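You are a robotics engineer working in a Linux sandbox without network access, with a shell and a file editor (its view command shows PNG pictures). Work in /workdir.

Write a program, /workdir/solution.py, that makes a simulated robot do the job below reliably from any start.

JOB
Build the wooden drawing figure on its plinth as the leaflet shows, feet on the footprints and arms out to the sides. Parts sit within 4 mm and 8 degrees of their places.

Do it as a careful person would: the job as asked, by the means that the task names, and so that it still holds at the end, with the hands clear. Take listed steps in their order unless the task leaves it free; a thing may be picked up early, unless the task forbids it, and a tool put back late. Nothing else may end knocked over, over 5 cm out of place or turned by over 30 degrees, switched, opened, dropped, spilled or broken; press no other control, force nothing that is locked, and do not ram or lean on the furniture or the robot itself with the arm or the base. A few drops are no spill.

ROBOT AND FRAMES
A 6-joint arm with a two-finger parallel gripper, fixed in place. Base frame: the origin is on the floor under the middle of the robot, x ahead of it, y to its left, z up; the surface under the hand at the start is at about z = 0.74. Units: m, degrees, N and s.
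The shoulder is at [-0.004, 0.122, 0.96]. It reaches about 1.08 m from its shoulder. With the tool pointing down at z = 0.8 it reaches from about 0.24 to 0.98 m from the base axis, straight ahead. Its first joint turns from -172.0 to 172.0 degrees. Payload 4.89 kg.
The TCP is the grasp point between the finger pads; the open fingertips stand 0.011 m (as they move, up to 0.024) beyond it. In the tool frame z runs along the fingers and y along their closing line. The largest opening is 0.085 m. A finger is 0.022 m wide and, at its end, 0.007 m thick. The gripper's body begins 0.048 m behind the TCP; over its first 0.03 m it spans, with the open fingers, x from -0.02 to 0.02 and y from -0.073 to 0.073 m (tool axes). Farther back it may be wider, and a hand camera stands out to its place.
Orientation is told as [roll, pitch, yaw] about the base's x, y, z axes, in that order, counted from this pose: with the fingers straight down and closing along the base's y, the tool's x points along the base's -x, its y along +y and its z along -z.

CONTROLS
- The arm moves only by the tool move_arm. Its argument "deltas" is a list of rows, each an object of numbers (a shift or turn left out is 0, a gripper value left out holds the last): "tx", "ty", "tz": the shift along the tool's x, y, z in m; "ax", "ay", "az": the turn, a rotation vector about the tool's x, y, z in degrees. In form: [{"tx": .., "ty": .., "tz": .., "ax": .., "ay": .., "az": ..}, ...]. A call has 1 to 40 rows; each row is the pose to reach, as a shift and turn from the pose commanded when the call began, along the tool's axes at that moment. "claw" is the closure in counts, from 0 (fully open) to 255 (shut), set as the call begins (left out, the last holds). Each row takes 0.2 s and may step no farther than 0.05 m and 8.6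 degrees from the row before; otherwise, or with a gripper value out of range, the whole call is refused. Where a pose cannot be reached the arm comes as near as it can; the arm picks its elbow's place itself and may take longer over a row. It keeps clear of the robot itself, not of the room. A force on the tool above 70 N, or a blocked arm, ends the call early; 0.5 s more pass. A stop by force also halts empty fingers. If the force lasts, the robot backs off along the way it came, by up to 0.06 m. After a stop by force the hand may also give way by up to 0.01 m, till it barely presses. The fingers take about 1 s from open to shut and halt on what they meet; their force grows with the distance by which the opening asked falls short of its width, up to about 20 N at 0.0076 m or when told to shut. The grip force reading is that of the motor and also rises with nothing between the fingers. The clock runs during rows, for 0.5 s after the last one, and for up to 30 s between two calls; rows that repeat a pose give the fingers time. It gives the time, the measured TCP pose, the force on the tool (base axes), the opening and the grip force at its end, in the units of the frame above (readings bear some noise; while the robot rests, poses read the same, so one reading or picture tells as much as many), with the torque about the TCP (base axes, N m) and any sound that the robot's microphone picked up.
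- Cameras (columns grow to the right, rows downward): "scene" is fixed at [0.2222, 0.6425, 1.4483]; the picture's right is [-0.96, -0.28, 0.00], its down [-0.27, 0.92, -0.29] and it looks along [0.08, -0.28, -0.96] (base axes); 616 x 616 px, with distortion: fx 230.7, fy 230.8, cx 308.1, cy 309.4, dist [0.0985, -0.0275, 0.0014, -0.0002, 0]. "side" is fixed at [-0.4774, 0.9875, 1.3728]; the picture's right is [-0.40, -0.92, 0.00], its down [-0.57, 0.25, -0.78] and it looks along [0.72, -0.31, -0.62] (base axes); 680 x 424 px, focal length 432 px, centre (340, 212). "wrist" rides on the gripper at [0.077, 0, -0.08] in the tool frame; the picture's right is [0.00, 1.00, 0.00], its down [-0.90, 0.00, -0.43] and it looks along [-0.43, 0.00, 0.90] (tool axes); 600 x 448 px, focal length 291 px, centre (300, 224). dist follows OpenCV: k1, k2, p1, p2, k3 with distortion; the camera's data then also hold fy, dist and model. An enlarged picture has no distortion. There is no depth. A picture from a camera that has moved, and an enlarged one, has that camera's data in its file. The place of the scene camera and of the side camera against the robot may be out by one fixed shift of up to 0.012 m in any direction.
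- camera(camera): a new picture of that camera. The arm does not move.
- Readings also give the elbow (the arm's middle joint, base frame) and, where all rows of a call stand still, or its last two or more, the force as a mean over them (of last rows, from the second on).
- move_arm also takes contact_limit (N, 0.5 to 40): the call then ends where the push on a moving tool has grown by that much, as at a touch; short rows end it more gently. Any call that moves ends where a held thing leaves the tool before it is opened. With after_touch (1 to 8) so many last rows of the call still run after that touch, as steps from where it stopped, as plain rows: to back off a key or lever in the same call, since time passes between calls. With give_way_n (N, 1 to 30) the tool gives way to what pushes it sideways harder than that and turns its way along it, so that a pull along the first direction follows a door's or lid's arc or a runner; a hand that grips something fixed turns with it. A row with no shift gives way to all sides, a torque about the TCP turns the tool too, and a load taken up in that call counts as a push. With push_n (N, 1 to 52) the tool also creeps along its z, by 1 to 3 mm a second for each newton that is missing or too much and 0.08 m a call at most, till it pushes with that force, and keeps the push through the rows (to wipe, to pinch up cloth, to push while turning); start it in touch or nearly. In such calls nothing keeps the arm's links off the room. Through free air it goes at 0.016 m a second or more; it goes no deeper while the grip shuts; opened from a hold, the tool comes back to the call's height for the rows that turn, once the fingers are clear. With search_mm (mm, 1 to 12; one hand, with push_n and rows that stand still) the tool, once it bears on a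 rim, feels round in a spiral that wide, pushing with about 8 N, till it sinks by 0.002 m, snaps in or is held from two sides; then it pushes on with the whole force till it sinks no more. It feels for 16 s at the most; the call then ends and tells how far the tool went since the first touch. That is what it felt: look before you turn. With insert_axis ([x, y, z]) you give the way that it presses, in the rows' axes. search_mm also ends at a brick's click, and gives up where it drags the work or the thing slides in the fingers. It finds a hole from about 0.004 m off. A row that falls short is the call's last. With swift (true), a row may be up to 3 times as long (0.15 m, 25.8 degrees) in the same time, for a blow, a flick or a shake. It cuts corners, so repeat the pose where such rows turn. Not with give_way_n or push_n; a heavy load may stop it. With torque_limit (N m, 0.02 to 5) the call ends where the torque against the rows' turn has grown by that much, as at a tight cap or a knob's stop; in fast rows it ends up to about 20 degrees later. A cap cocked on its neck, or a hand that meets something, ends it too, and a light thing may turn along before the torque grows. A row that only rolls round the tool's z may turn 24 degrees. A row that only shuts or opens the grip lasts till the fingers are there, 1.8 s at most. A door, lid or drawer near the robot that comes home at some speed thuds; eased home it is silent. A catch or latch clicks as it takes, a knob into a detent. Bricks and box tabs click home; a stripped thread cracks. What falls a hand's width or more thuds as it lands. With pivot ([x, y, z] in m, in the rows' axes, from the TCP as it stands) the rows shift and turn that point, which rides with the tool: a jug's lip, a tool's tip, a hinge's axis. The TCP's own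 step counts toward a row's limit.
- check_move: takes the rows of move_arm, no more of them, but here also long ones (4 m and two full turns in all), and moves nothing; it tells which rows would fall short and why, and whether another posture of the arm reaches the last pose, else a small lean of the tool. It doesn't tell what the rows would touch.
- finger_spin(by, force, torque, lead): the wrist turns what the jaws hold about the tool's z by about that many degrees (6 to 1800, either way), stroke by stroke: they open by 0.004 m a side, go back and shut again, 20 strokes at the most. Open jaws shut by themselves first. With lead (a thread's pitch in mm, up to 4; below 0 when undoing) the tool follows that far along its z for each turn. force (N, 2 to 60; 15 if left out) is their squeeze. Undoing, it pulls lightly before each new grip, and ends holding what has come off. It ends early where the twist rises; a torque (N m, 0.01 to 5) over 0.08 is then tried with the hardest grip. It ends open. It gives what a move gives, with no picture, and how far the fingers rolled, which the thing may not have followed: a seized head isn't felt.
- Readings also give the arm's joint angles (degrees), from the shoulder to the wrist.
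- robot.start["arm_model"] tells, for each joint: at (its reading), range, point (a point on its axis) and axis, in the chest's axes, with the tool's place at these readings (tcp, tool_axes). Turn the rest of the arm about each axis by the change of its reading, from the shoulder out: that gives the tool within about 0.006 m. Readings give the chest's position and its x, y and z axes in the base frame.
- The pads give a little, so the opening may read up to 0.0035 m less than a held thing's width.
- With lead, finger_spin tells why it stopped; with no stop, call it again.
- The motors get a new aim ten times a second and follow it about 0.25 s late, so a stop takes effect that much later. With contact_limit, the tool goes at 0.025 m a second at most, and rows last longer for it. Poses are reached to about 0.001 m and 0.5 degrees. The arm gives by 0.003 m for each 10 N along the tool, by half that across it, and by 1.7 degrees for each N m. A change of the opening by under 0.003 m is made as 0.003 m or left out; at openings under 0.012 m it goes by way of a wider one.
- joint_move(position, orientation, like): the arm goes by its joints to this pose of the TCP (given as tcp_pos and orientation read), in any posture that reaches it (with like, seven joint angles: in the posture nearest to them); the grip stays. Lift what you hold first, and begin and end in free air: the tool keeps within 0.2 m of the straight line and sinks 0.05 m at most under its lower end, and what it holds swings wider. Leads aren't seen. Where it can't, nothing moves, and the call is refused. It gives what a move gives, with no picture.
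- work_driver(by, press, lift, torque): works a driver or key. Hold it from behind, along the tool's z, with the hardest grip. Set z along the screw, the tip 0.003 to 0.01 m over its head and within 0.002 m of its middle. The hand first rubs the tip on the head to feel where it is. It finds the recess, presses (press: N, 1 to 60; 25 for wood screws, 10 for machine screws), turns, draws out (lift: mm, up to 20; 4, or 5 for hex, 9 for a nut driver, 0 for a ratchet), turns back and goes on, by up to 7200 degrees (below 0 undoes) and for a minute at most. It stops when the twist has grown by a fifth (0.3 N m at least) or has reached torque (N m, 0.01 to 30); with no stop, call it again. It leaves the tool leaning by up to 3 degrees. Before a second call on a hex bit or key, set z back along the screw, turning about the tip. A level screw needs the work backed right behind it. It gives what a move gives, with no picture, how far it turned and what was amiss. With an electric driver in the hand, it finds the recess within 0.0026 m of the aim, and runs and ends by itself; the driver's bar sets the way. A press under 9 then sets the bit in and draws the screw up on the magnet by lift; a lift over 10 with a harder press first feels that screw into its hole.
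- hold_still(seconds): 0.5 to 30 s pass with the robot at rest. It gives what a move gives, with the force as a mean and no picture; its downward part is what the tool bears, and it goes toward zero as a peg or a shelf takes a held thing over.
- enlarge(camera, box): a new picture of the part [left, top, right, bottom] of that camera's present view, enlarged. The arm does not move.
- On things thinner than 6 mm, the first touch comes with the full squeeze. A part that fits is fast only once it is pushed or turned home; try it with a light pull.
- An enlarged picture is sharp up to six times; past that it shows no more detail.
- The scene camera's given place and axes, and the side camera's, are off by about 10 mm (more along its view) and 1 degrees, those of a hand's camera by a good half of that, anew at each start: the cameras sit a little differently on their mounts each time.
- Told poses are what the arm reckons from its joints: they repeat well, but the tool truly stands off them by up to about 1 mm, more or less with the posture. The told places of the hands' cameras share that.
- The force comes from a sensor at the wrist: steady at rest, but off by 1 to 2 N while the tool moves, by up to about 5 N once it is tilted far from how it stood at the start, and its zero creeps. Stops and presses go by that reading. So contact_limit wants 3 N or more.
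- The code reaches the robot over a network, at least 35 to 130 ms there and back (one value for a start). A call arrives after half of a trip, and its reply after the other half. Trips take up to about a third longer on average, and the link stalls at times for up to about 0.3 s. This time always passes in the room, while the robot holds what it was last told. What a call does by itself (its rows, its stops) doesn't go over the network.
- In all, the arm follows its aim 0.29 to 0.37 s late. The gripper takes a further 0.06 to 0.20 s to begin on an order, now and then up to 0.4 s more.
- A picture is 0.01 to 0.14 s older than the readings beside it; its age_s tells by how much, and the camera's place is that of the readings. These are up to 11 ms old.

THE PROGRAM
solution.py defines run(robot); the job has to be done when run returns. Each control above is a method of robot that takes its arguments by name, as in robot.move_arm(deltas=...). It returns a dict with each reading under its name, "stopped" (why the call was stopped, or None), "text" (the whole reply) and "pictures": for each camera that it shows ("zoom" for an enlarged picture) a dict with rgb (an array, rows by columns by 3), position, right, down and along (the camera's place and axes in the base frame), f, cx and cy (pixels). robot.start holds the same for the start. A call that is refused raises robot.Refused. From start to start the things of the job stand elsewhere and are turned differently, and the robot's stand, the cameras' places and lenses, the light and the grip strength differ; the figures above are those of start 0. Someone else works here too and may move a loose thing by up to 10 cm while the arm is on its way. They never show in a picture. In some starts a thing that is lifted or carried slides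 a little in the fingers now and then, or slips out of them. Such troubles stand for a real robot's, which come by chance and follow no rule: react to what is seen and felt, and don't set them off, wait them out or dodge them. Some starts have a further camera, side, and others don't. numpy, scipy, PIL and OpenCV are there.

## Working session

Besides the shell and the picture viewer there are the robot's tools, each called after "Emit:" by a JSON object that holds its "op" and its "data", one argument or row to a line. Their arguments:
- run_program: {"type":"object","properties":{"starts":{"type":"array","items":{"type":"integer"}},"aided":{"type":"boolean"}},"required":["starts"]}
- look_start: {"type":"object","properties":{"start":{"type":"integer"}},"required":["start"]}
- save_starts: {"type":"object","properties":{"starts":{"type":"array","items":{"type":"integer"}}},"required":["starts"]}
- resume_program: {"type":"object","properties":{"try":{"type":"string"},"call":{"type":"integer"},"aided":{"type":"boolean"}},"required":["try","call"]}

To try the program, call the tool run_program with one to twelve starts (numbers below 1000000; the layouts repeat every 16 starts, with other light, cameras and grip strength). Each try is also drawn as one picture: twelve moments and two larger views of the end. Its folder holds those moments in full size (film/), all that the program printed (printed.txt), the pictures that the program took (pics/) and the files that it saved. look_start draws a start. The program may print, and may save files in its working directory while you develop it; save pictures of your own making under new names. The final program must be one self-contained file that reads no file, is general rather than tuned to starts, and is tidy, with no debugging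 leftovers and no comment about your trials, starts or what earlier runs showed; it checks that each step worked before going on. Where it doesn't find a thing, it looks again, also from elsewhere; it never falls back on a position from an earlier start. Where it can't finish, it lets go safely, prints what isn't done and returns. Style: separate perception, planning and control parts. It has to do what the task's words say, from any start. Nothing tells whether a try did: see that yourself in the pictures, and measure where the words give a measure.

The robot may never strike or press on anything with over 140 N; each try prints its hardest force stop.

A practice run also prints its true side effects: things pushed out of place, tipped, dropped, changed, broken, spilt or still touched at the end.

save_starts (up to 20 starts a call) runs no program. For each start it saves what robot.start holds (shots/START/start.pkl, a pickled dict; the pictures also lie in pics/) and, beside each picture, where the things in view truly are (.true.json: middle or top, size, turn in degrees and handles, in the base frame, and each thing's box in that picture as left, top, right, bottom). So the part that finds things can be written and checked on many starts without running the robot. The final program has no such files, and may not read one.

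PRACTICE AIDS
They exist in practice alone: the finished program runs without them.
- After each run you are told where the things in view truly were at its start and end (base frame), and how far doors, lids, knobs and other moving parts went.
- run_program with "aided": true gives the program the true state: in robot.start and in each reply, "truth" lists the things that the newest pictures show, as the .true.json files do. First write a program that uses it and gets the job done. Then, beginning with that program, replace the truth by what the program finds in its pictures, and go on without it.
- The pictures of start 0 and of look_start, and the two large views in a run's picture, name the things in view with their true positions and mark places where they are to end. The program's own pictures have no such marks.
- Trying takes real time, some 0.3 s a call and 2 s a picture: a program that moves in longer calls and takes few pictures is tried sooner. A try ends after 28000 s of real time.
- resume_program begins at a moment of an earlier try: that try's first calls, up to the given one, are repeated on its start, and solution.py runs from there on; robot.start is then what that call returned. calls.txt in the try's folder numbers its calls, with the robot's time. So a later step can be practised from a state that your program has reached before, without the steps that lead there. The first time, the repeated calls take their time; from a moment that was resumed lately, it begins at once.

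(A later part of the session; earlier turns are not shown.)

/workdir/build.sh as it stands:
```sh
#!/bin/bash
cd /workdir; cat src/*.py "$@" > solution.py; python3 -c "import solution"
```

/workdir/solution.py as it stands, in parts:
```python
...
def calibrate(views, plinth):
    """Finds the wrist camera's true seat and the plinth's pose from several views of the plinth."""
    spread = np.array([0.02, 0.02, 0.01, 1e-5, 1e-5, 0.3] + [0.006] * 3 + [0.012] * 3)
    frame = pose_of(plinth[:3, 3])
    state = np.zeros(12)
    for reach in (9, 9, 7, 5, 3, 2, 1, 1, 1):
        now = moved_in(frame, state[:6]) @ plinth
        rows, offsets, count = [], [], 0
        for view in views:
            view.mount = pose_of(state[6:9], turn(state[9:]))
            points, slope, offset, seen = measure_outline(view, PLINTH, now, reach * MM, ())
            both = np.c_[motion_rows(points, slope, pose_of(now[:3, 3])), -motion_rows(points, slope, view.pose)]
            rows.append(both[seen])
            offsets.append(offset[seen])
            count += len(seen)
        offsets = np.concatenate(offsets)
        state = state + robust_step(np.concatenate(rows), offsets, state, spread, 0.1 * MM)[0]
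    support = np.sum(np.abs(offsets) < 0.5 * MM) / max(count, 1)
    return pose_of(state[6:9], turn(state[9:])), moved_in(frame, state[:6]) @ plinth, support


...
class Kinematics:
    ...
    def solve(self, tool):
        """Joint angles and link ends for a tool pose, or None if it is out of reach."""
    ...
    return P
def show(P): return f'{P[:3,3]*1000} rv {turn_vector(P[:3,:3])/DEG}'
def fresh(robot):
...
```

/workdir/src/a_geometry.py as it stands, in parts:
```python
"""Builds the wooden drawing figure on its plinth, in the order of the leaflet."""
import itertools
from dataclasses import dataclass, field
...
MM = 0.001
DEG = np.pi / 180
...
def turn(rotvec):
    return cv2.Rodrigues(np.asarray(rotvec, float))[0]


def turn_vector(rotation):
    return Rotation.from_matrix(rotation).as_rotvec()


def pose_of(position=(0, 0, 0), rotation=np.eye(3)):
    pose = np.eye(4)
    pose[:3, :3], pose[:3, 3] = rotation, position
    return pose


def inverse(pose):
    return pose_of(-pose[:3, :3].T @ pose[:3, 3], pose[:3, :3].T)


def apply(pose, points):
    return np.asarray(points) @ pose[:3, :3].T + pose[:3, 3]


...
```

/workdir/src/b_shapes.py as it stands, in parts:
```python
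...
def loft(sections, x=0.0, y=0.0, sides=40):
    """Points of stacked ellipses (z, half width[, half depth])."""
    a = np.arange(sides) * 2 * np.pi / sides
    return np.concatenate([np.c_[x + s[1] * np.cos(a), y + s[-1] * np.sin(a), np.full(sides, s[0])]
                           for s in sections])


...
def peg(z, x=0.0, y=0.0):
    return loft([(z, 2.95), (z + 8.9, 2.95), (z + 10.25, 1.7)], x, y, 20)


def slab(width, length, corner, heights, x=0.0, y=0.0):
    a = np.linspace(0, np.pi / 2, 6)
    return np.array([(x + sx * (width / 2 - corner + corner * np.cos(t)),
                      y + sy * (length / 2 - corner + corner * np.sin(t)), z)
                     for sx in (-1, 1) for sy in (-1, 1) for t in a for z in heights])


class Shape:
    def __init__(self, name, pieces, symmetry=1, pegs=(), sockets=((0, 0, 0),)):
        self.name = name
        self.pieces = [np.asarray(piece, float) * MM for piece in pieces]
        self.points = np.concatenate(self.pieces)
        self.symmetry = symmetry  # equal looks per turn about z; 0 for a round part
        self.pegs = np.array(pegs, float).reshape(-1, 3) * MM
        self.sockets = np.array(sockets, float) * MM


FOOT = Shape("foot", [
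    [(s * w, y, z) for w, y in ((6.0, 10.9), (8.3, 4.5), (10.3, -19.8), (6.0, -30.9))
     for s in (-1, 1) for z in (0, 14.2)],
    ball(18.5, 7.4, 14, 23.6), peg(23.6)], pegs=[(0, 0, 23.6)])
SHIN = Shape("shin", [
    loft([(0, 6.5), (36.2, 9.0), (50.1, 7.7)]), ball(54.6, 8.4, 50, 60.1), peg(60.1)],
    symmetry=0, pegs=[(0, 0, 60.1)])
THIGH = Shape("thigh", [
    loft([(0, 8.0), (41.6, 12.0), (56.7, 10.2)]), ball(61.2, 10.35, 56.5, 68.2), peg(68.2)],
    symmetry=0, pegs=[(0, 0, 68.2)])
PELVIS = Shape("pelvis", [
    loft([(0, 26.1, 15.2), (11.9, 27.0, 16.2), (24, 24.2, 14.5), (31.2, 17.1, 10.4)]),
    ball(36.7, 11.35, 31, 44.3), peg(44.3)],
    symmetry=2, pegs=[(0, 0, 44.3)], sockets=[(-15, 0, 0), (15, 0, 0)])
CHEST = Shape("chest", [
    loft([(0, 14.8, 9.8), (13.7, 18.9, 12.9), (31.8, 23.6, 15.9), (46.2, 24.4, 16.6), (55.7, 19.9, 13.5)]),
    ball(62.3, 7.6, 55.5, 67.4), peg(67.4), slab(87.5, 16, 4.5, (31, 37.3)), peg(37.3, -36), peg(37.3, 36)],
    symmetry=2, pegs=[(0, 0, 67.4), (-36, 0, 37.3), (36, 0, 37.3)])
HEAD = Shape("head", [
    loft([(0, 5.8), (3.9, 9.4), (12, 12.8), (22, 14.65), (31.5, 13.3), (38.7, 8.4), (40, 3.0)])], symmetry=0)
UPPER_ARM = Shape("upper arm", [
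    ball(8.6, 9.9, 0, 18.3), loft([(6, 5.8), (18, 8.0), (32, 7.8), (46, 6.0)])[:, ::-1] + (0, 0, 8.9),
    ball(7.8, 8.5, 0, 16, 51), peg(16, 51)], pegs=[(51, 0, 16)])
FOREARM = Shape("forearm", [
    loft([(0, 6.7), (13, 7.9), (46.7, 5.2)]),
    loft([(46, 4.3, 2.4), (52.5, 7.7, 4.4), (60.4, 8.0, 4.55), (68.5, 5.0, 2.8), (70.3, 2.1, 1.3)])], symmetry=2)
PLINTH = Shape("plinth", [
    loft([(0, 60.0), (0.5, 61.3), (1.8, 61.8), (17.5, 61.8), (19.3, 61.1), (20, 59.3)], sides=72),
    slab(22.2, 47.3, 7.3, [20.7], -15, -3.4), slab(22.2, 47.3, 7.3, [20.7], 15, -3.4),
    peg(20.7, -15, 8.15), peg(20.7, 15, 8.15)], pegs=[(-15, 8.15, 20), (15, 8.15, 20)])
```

View /workdir/v/a.png

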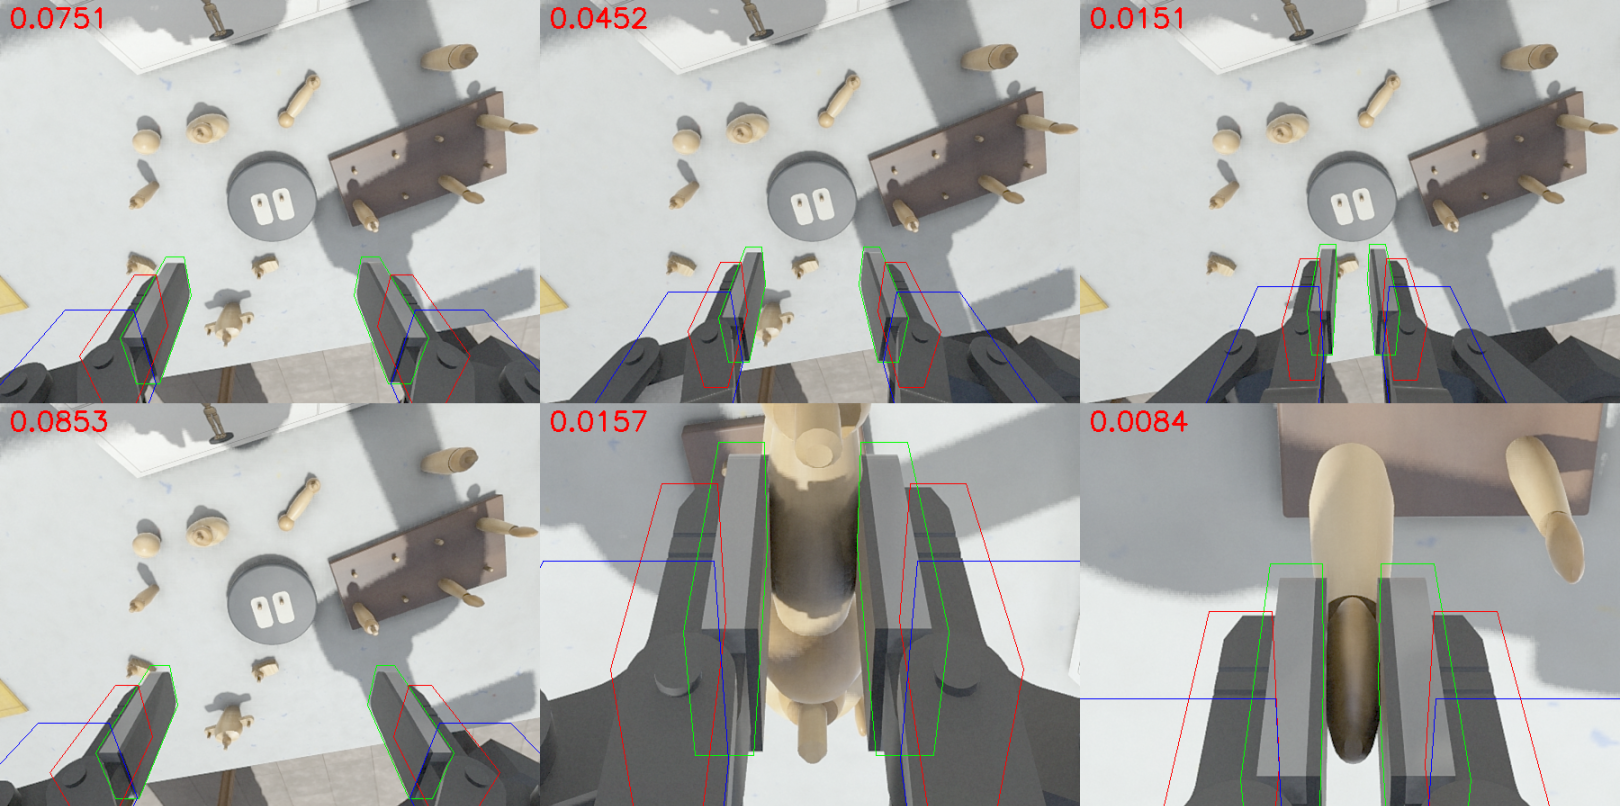

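```bash
cd /workdir; mkdir -p old; cp -r src old/src0; cp solution.py old/sol0.py
python - <<'E'
s=open('src/b_shapes.py').read()
a=s.index('class Shape:'); b=s.index('FOOT = Shape')
s=s[:a]+'''class Piece:
    """A convex solid, with the look that it has against its surroundings."""

    def __init__(self, points, look="wood"):
        hull = ConvexHull(np.asarray(points, float) * MM)
        self.points = hull.points[hull.vertices]
        self.faces = hull.points[hull.simplices]
        self.planes = np.unique(hull.equations.round(5), axis=0)
        self.look = look

    def depth(self, points):
        """How far points lie inside; negative outside."""
        return -(points @ self.planes[:, :3].T + self.planes[:, 3]).max(1)

    def hides(self, eye, points, margin):
        """Whether the piece, grown by the margin, stands between the eye and each point."""
        near = self.planes[:, :3] @ eye + self.planes[:, 3] - margin
        far = points @ self.planes[:, :3].T + self.planes[:, 3] - margin
        share = near / (near - far + 1e-12)
        enter = np.where(near > 0, np.where(far < 0, share, 2.0), 0.0).max(1)
        leave = np.where((near <= 0) & (far > 0), share, 1.0).min(1)
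        return enter < leave


class Shape:
    def __init__(self, name, pieces, symmetry=1, pegs=(), sockets=((0, 0, 0),)):
        self.name = name
        self.pieces = [piece if isinstance(piece, Piece) else Piece(piece) for piece in pieces]
        self.points = np.concatenate([piece.points for piece in self.pieces])
        self.symmetry = symmetry  # equal looks per turn about z; 0 for a round part
        self.pegs = np.array(pegs, float).reshape(-1, 3) * MM
        self.sockets = np.array(sockets, float) * MM


'''+s[b:]
a=s.index('PLINTH = Shape')
s=s[:a]+'''PLINTH = Shape("plinth", [
    Piece(loft([(0, 60.0), (0.5, 61.3), (1.8, 61.8), (17.5, 61.8), (19.3, 61.1), (20, 59.3)], sides=72), "dark"),
    Piece(slab(22.2, 47.3, 7.3, (20.5, 20.7), -15, -3.4), "light"),
    Piece(slab(22.2, 47.3, 7.3, (20.5, 20.7), 15, -3.4), "light"),
    peg(20.7, -15, 8.15), peg(20.7, 15, 8.15)], pegs=[(-15, 8.15, 20), (15, 8.15, 20)])


@dataclass(eq=False)
class Thing:
    shape: Shape
    pose: np.ndarray

    @property
    def points(self):
        return apply(self.pose, self.shape.points)


# The hand, as boxes in the tool frame: (half width, inner y, outer y, back z, front z), mirrored in y.

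CAMERA_ON_TOOL = pose_of((0.077, 0, -0.08), Rotation.from_matrix(
    np.array([[0, 1, 0], [-0.9033, 0, -0.429], [-0.429, 0, 0.9033]]).T).as_matrix())
WIDEST = 0.085


def fingertips(opening):
    """How far the fingertips stand beyond the TCP."""
    return 0.023 - 0.012 * (max(opening - 0.015, 0) / 0.07) ** 2


def finger_boxes(opening):
    side, tip = opening / 2, fingertips(opening)
    return np.array([(0.011, side, side + 0.007, tip - 0.038, tip),
                     (0.0135, side + 0.005, side + 0.014, tip - 0.045, tip - 0.014),
                     (0.016, side + 0.003, side + 0.024, -0.048, tip - 0.034),
                     (0.02, side + 0.003, min(side + 0.045, 0.068), -0.048, tip - 0.048),
                     (0.02, -0.001, min(side + 0.055, 0.073), -0.08, -0.048)])


@functools.lru_cache(maxsize=None)
def hand_shape(opening):
    return Shape("hand", [[(x, side * y, z) for x in (-half, half) for y in (inner, outer) for z in (back, front)]
                          for half, inner, outer, back, front in finger_boxes(opening) / MM for side in (-1, 1)])


'''
open('src/b_shapes.py','w').write(s)
s=open('src/a_geometry.py').read().replace('import itertools','import functools\nimport itertools')
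open('src/a_geometry.py','w').write(s)
E
cat > src/c_vision.py <<'E'
# ======================================================================================
# Perception, part 1: pictures, and shapes fitted to their outlines
# ======================================================================================

class View:
    """A wrist picture. mount is the camera's true seat against its told one; screens are the hand and its load."""

    def __init__(self, picture, tool, mount, screens=()):
        self.rgb = picture.get("rgb")
        self.tool, self.mount, self.screens = tool, mount, list(screens)
        self.focal = picture["f"]
        self.centre = np.array([picture["cx"], picture["cy"]]) - 0.5
        self.size = np.array(self.rgb.shape[1::-1])
        self.white = np.zeros(3)
        self.blurred = {}

    @property
    def pose(self):
        return self.tool @ CAMERA_ON_TOOL @ self.mount

    def local(self, points):
        pose = self.pose
        return (np.asarray(points) - pose[:3, 3]) @ pose[:3, :3]

    def project(self, points):
        local = self.local(points)
        return local[..., :2] / np.maximum(local[..., 2:], 0.01) * self.focal + self.centre

    def contains(self, pixels, margin=0):
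        return np.all((pixels >= margin) & (pixels <= self.size - 1 - margin), axis=-1)

    def pixel_size(self, point):
        return max(self.local(point)[2], 0.02) / self.focal

    def rays(self, pixels):
        flat = (np.asarray(pixels, float) - self.centre) / self.focal
        return np.concatenate([flat, np.ones_like(flat[..., :1])], -1) @ self.pose[:3, :3].T

    def tones(self, blur):
        """Lightness, yellowness and redness as logarithms, so that shade changes only the first."""
        blur = round(2 * blur) / 2
        if blur not in self.blurred:
            smooth = cv2.GaussianBlur(self.rgb.astype(np.float32), (0, 0), max(blur, 0.7))
            red, green, blue = np.moveaxis(np.log(smooth + 8) - self.white.astype(np.float32), 2, 0)
            self.blurred[blur] = np.dstack([(red + green + blue) / 3, green - blue, red - green])
        return self.blurred[blur]

    def sample(self, image, pixels):
        return cv2.remap(image, pixels.astype(np.float32), None, cv2.INTER_LINEAR, borderMode=cv2.BORDER_REPLICATE)

    def silhouette(self, things):
        mask = np.zeros(self.rgb.shape[:2], np.uint8)
        for thing in things:
            for piece in thing.shape.pieces:
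                corners = np.round(self.project(apply(thing.pose, piece.points)) * 8).astype(np.int32)
                cv2.fillConvexPoly(mask, cv2.convexHull(corners), 1, shift=3)
        return mask


def woodness(tones):
    return np.clip((tones[..., 1] - 0.08) / 0.17, 0, 1)


def edge_strength(inner, outer, look):
    """From 0 to 1: how much a change of tone looks like the outline of a piece."""
    change = inner - outer
    if look == "wood":
        size = np.sqrt(change[..., 0] ** 2 + 6 * change[..., 1] ** 2 + 3 * change[..., 2] ** 2)
    else:
        size = np.maximum(change[..., 0] * (1 if look == "light" else -1), 0)
    return size / (size + 0.12)


def plausibility(inner, look):
    return 0.1 + 0.9 * woodness(inner) if look == "wood" else 1.0


def rim(view, corners, spacing):
    """Evenly spaced points on a convex piece's outline, with their outward normals in the picture."""
    pixels = view.project(corners)
    order = cv2.convexHull(pixels.astype(np.float32), returnPoints=False).ravel()
    corners, pixels = corners[order], pixels[order]
    sides = np.roll(pixels, -1, 0) - pixels
    lengths = np.linalg.norm(sides, axis=1) + 1e-9
    normals = sides[:, ::-1] * (1, -1) / lengths[:, None]
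    normals *= np.sign(np.sum(normals * (pixels - pixels.mean(0))))
    ends = np.r_[0, np.cumsum(lengths)]
    along = np.arange(0.5 * spacing, ends[-1], max(spacing, ends[-1] / 1500))
    side = np.searchsorted(ends, along) - 1
    share = ((along - ends[side]) / lengths[side])[:, None]
    return (1 - share) * corners[side] + share * np.roll(corners, -1, 0)[side], normals[side]


def unhidden(view, points, thing, margin, but=None):
    """Which points the thing leaves in sight."""
    free = np.ones(len(points), bool)
    pixels, back = view.project(points), inverse(thing.pose)
    eye, slack = apply(back, view.pose[:3, 3]), max(margin, 0) * view.focal / 0.04
    for piece in thing.shape.pieces:
        corners = view.project(apply(thing.pose, piece.points))
        near = free & np.all((pixels > corners.min(0) - slack) & (pixels < corners.max(0) + slack), 1)
        if piece is not but and near.any():
            free[near] = ~piece.hides(eye, apply(back, points[near]), margin)
    return free


def outline(view, thing, others, spacing):
    """The thing's visible outline: points, picture normals and the looks of their pieces."""
    found = []
    for piece in thing.shape.pieces:
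        points, normals = rim(view, apply(thing.pose, piece.points), spacing)
        keep = view.contains(view.project(points), 5)
        keep[keep] = unhidden(view, points[keep], thing, -0.1 * MM, piece)
        found.append((points[keep], normals[keep], np.full(keep.sum(), piece.look, object)))
    points, normals, looks = (np.concatenate(column) for column in zip(*found))
    keep = np.ones(len(points), bool)
    for other, margin in [(o, 1.2 * MM) for o in view.screens] + [(o, -0.1 * MM) for o in others]:
        if other is not thing and keep.any():
            keep[keep] = unhidden(view, points[keep], other, margin)
    return points[keep], normals[keep], looks[keep]


def find_edges(view, pixels, normals, looks, reach):
    """Edges along each normal within reach (pixels): their offsets and their weights."""
    stride = max(1.0, reach / 10)
    steps = np.arange(-int(reach / stride) - 5, int(reach / stride) + 3) * stride
    lines = pixels[:, None] + normals[:, None] * steps[:, None]
    across = normals[:, None, ::-1] * (-1.5, 1.5) * stride
    tones = sum(view.sample(view.tones(0.6 * stride), lines + k * across) for k in (-1, 0, 1)) / 3
    strength, likely = np.zeros((2, len(pixels), len(steps) - 4))
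    for look in set(looks):
        these = tones[looks == look]
        strength[looks == look] = edge_strength(these[:, 2:-2], these[:, 4:], look)
        likely[looks == look] = plausibility(these[:, :-4], look)
    before, here, after = strength[:, :-2], strength[:, 1:-1], strength[:, 2:]
    shift = np.clip(0.5 * (after - before) / (2 * here - before - after + 1e-9), -0.5, 0.5)
    weights = np.where((here > before) & (here >= after), np.maximum(here - 0.15, 0) / 0.85, 0)
    return steps[4:-2] + shift * stride, weights * likely[:, 1:-1]


def motion_rows(points, direction, frame):
    """How a small shift and turn of the frame moves each point along its direction."""
    axes = frame[:3, :3]
    return np.c_[direction @ axes, np.cross(points - frame[:3, 3], direction) @ axes]


def picture_slopes(view, points, normals):
    """The directions in which a point's motion shows along a picture normal, in metres at the point."""
    local = view.local(points)
    return np.c_[normals, -np.sum(normals * local[:, :2], 1) / local[:, 2]] @ view.pose[:3, :3].T


class Body:
    """A thing whose pose is sought. It may shift and turn in its frame by about spread, and rides on its parent."""

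    def __init__(self, thing, spread, frame=None, parent=None):
        self.start, self.parent = thing.pose, parent
        self.thing = Thing(thing.shape, thing.pose)
        self.frame = pose_of(thing.pose[:3, 3]) if frame is None else frame
        self.spread = np.maximum(np.asarray(spread, float), 1e-6)
        self.state = np.zeros(6)
        self.support, self.length, self.doubt = 0.0, 0.0, self.spread

    @property
    def carried(self):
        return np.eye(4) if self.parent is None else self.parent.motion

    @property
    def motion(self):
        return self.carried @ self.frame @ pose_of(self.state[:3], turn(self.state[3:])) @ inverse(self.frame)

    @property
    def pose(self):
        return self.motion @ self.start

    @property
    def frame_now(self):
        return self.carried @ self.frame @ pose_of(self.state[:3])


class Fitter:
    """Fits bodies to pictures: a random search for the rough pose, then least squares on the edges."""

    def __init__(self, views, bodies, others=()):
        self.views, self.bodies = views, bodies
        self.things = [body.thing for body in bodies] + list(others)
        self.random = np.random.default_rng(0)

    def outlines(self, body, spacing):
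        for each in self.bodies:
            each.thing.pose = each.pose
        for view in self.views:
            scale = view.pixel_size(body.thing.pose[:3, 3])
            points, normals, looks = outline(view, body.thing, self.things, max(2.0, spacing / scale))
            if len(points):
                yield view, scale, points, normals, looks, max(2.0 * scale, spacing)

    def sweep(self, body, share, grain):
        """Tries many poses round the present one and keeps the one whose outline meets most edges."""
        tries = np.r_[[np.zeros(6)], self.random.normal(size=(500, 6)) * body.spread * share]
        score = -0.5 * np.sum(((body.state + tries) / body.spread) ** 2, 1)
        for view, scale, points, normals, looks, _ in self.outlines(body, 2.5 * MM):
            flows = [motion_rows(points, picture_slopes(view, points, np.tile(axis, (len(points), 1))),
                                 body.frame_now) * (view.focal / view.local(points)[:, 2:]) for axis in np.eye(2)]
            pixels = view.project(points) + np.stack([tries @ flow.T for flow in flows], -1)
            span = max(1.0, grain / scale)
            inner, outer = (view.sample(view.tones(0.6 * span), pixels + k * span * normals) for k in (-1, 1))
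            for look in set(looks):
                these = looks == look
                score += 3 * np.sum(edge_strength(inner[:, these], outer[:, these], look)
                                    * plausibility(inner[:, these], look), 1)
        body.state = body.state + tries[score.argmax()]

    def measure(self, reach, with_mount):
        """For all outline points: motion rows, edge offsets (m), edge weights, owner, length and pixel size."""
        found = []
        for index, body in enumerate(self.bodies):
            for view, scale, points, normals, looks, spacing in self.outlines(body, 0.7 * MM):
                offsets, weights = find_edges(view, view.project(points), normals, looks, max(3, reach / scale))
                best = np.argsort(-weights, 1)[:, :4]
                slopes = picture_slopes(view, points, normals)
                rows = np.zeros((len(points), len(self.bodies) + 1, 6))
                link = body
                while link is not None:
                    rows[:, self.bodies.index(link)] = motion_rows(points, slopes, link.frame_now)
                    link = link.parent
                rows[:, -1] = -motion_rows(points, slopes, view.pose) * with_mount
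                sizes = view.local(points)[:, 2] / view.focal
                found.append((rows.reshape(len(points), -1), np.take_along_axis(offsets, best, 1) * sizes[:, None],
                              np.take_along_axis(weights, best, 1), np.full(len(points), index),
                              np.full(len(points), spacing), sizes))
        return [np.concatenate(column) for column in zip(*found)]

    def refine(self, reach, mount_state=None):
        """One round of least squares, in which each outline point draws toward the edges near it."""
        found = self.measure(reach, mount_state is not None)
        if not found:
            return np.zeros(6)
        rows, offsets, weights, owner, lengths, sizes = found
        state = np.concatenate([body.state for body in self.bodies] + [np.zeros(6) if mount_state is None
                                                                        else mount_state])
        prior = 1 / np.concatenate([body.spread for body in self.bodies] + [[0.006] * 3 + [0.012] * 3]) ** 2
        finest = np.maximum(0.15 * MM, 0.6 * sizes)
        step = np.zeros(len(state))
        for width in np.geomspace(0.5 * reach, 0.2 * reach, 8):
            width = np.maximum(width, finest)
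            pull = weights * np.exp(-0.5 * ((offsets - (rows @ step)[:, None]) / width[:, None]) ** 2)
            total = pull.sum(1)
            aim = np.sum(pull * offsets, 1) / (total + 1e-9)
            trust = total / (total + 0.15) * lengths / (6 * MM) / np.maximum(0.5 * width, 1.5 * finest) ** 2
            normal = rows.T @ (trust[:, None] * rows) + np.diag(prior)
            step = np.linalg.solve(normal, rows.T @ (trust * aim) - prior * state)
        close = np.abs(offsets - (rows @ step)[:, None]) < np.maximum(0.3 * MM, sizes)[:, None]
        met = np.clip(np.max(weights * close, 1) / 0.25, 0, 1)
        doubt = np.sqrt(np.diag(np.linalg.inv(normal)))
        for index, body in enumerate(self.bodies):
            body.state = body.state + step[6 * index:6 * index + 6]
            body.doubt = doubt[6 * index:6 * index + 6]
            body.length = np.sum((lengths * met)[owner == index])
            body.support = body.length / max(np.sum(lengths[owner == index]), 1e-6)
        return step[-6:]

    def run(self):
        for body in self.bodies:
            lever = np.linalg.norm(apply(body.start, body.thing.shape.points) - body.frame[:3, 3], axis=1).max()
            size = max(body.spread[:3].max(), 0.6 * lever * body.spread[3:].max())
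            share = 1.0
            while share * size > 0.9 * MM:
                self.sweep(body, share, np.clip(0.4 * share * size, 0.6 * MM, 2.5 * MM))
                share *= 0.5
        for reach in (2.0, 1.2, 0.8):
            self.refine(reach * MM)
        return self.bodies


def fit(views, thing, spread, frame=None, others=()):
    return Fitter(views, [Body(thing, spread, frame)], [other for other in others if other is not thing]).run()[0]


def calibrate(views, plinth):
    """Finds the wrist camera's true seat and the plinth's pose from several views of the plinth."""
    body = Body(plinth, [0.02, 0.02, 0.01, 0, 0, 0.3])
    fitter, state = Fitter(views, [body]), np.zeros(6)
    for reach in (14, 12, 9, 6, 4, 2, 1.2, 0.8):
        for view in views:
            view.mount = pose_of(state[:3], turn(state[3:]))
        state = state + fitter.refine(reach * MM, state)
    return pose_of(state[:3], turn(state[3:])), body


E
./build.sh; cat > show.py <<'E'
from solution import *
import pickle,time
np.set_printoptions(precision=2, suppress=True, linewidth=170)
def overlay(v,things,others=(),gamma=1,label=''):
    im=(255*(v.rgb[:,:,::-1]/255.)**gamma).astype(np.uint8).copy()
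    for t in things:
        sc=v.pixel_size(t.pose[:3,3])
        pts,nr,lk=outline(v,t,list(things)+list(others),max(4,.0007/sc))
        if not len(pts): continue
        off,w=find_edges(v,v.project(pts),nr,lk,max(3,.0008/sc))
        met=np.max(w*(np.abs(off)*sc<max(.0003,sc)),1)
        for u,m in zip(v.project(pts),met):
            cv2.circle(im,tuple(np.round(u).astype(int).tolist()),1,(0,255,0) if m>.2 else (0,200,255) if m>.08 else (0,0,255),-1)
    if label: cv2.putText(im,label,(5,25),0,.7,(255,0,255),2)
    return im
def sheet(ims,cols,path='v/a.png',scale=1):
    ims=list(ims)
    while len(ims)%cols: ims.append(ims[0]*0)
    im=np.vstack([np.hstack(ims[i:i+cols]) for i in range(0,len(ims),cols)])
    cv2.imwrite(path,cv2.resize(im,None,fx=scale,fy=scale,interpolation=cv2.INTER_AREA))
def ps(P): return f'{P[:3,3]*1000} rv {turn_vector(P[:3,:3])/DEG}'
E
cat > t1.py <<'E'
from show import *
order=[FOOT,FOOT,SHIN,SHIN,THIGH,THIGH,PELVIS,CHEST,HEAD,UPPER_ARM,UPPER_ARM,FOREARM,FOREARM]
L=pickle.load(open('runs/008_start7/log.pkl','rb'))+pickle.load(open('runs/009_start7/log.pkl','rb'))
rng=np.random.default_rng(1); ims=[]
import re
for l in L:
    m=re.match(r'(pre|placed)(\d+)',l[0])
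    if not m or len(l)<6: continue
    sh=order[int(m[2])]
    if int(m[2]) in (1,3,5) or l[0] in('placed9','placed11','pre10'): continue
    v=View(l[1],l[2],l[3],[Thing(hand_shape(round(l[4],3)),l[2])])
    sp=np.array([.004,.004,.0002,0,0,.12 if sh.symmetry else 0])
    if m[1]=='placed' and int(m[2])>8: sp[2:5]=.0005,.06,.06
    R=[];t0=time.time()
    for k in range(6):
        d=rng.normal(size=6)*sp*.8; d[2]=0
        P=pose_of(l[5][:3,3]+d[:3],turn(d[3:])@l[5][:3,:3])
        b=fit([v],Thing(sh,P),sp); R.append(np.r_[(b.pose-l[5])[:3,3]*1000,turn_vector(b.pose[:3,:3]@l[5][:3,:3].T)/DEG,b.support])
    R=np.array(R); print(l[0],sh.name,np.median(R,0),'spread',np.ptp(R,axis=0),round((time.time()-t0)/6,2))
    ims.append(overlay(v,[Thing(sh,b.pose)],label=l[0]))
sheet(ims[:16],4,scale=.8)
E
python t1.py
```

```text
pre0 foot [-0.04 -0.08 -0.03  0.   -0.    0.25  0.96] spread [0.01 0.02 0.01 0.   0.   0.05 0.01] 0.03
placed0 foot [-0.07  0.02  0.04 -0.   -0.   -0.01  0.96] spread [0.01 0.01 0.   0.   0.   0.06 0.  ] 0.03
pre2 shin [-0.03  0.02  0.04  0.   -0.    0.    0.98] spread [0.01 0.   0.01 0.   0.   0.   0.  ] 0.03
placed2 shin [-0.13  0.06  0.04 -0.    0.   -0.    0.97] spread [0.02 0.01 0.01 0.   0.   0.   0.  ] 0.02
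pre4 thigh [-0.03 -0.03  0.05  0.    0.    0.    0.93] spread [0.02 0.01 0.01 0.   0.   0.   0.01] 0.02
placed4 thigh [ 0.19 -0.2  -0.01 -0.   -0.   -0.    0.96] spread [0.02 0.02 0.01 0.   0.   0.   0.01] 0.02
pre6 pelvis [-0.08  0.01  0.07  0.    0.    0.13  0.9 ] spread [0.01 0.01 0.01 0.   0.   0.31 0.01] 0.02
placed6 pelvis [-0.03 -0.26  0.01 -0.    0.   -1.27  0.89] spread [0.03 0.03 0.01 0.   0.   0.23 0.01] 0.02
pre7 chest [ 0.04 -0.08  0.09  0.    0.   -0.11  0.85] spread [0.01 0.   0.01 0.   0.   0.   0.01] 0.04
placed7 chest [-0.06  0.12  0.   -0.   -0.   -0.17  0.82] spread [0.   0.01 0.01 0.   0.   0.01 0.  ] 0.04
pre9 upper arm [ 0.12  0.01  0.01  0.    0.   -0.08  0.97] spread [0.01 0.01 0.01 0.   0.   0.01 0.  ] 0.03
placed10 upper arm [ 1.08 -1.51 -0.33  3.88  4.32 -0.11  0.78] spread [1.35 0.89 0.19 4.97 7.54 0.89 0.14] 0.03
pre11 forearm [-0.11  0.04 -0.02  0.   -0.    0.29  1.  ] spread [0.02 0.02 0.01 0.   0.   1.67 0.  ] 0.02
pre12 forearm [ 0.01 -0.04  0.    0.   -0.   -0.61  0.99] spread [0.02 0.   0.   0.   0.   1.51 0.  ] 0.02
placed12 forearm [-3.63  4.45 -0.01  2.52  0.75  2.87  0.6 ] spread [11.63 12.01  0.12 11.03  9.88 12.99  0.15] 0.02
```

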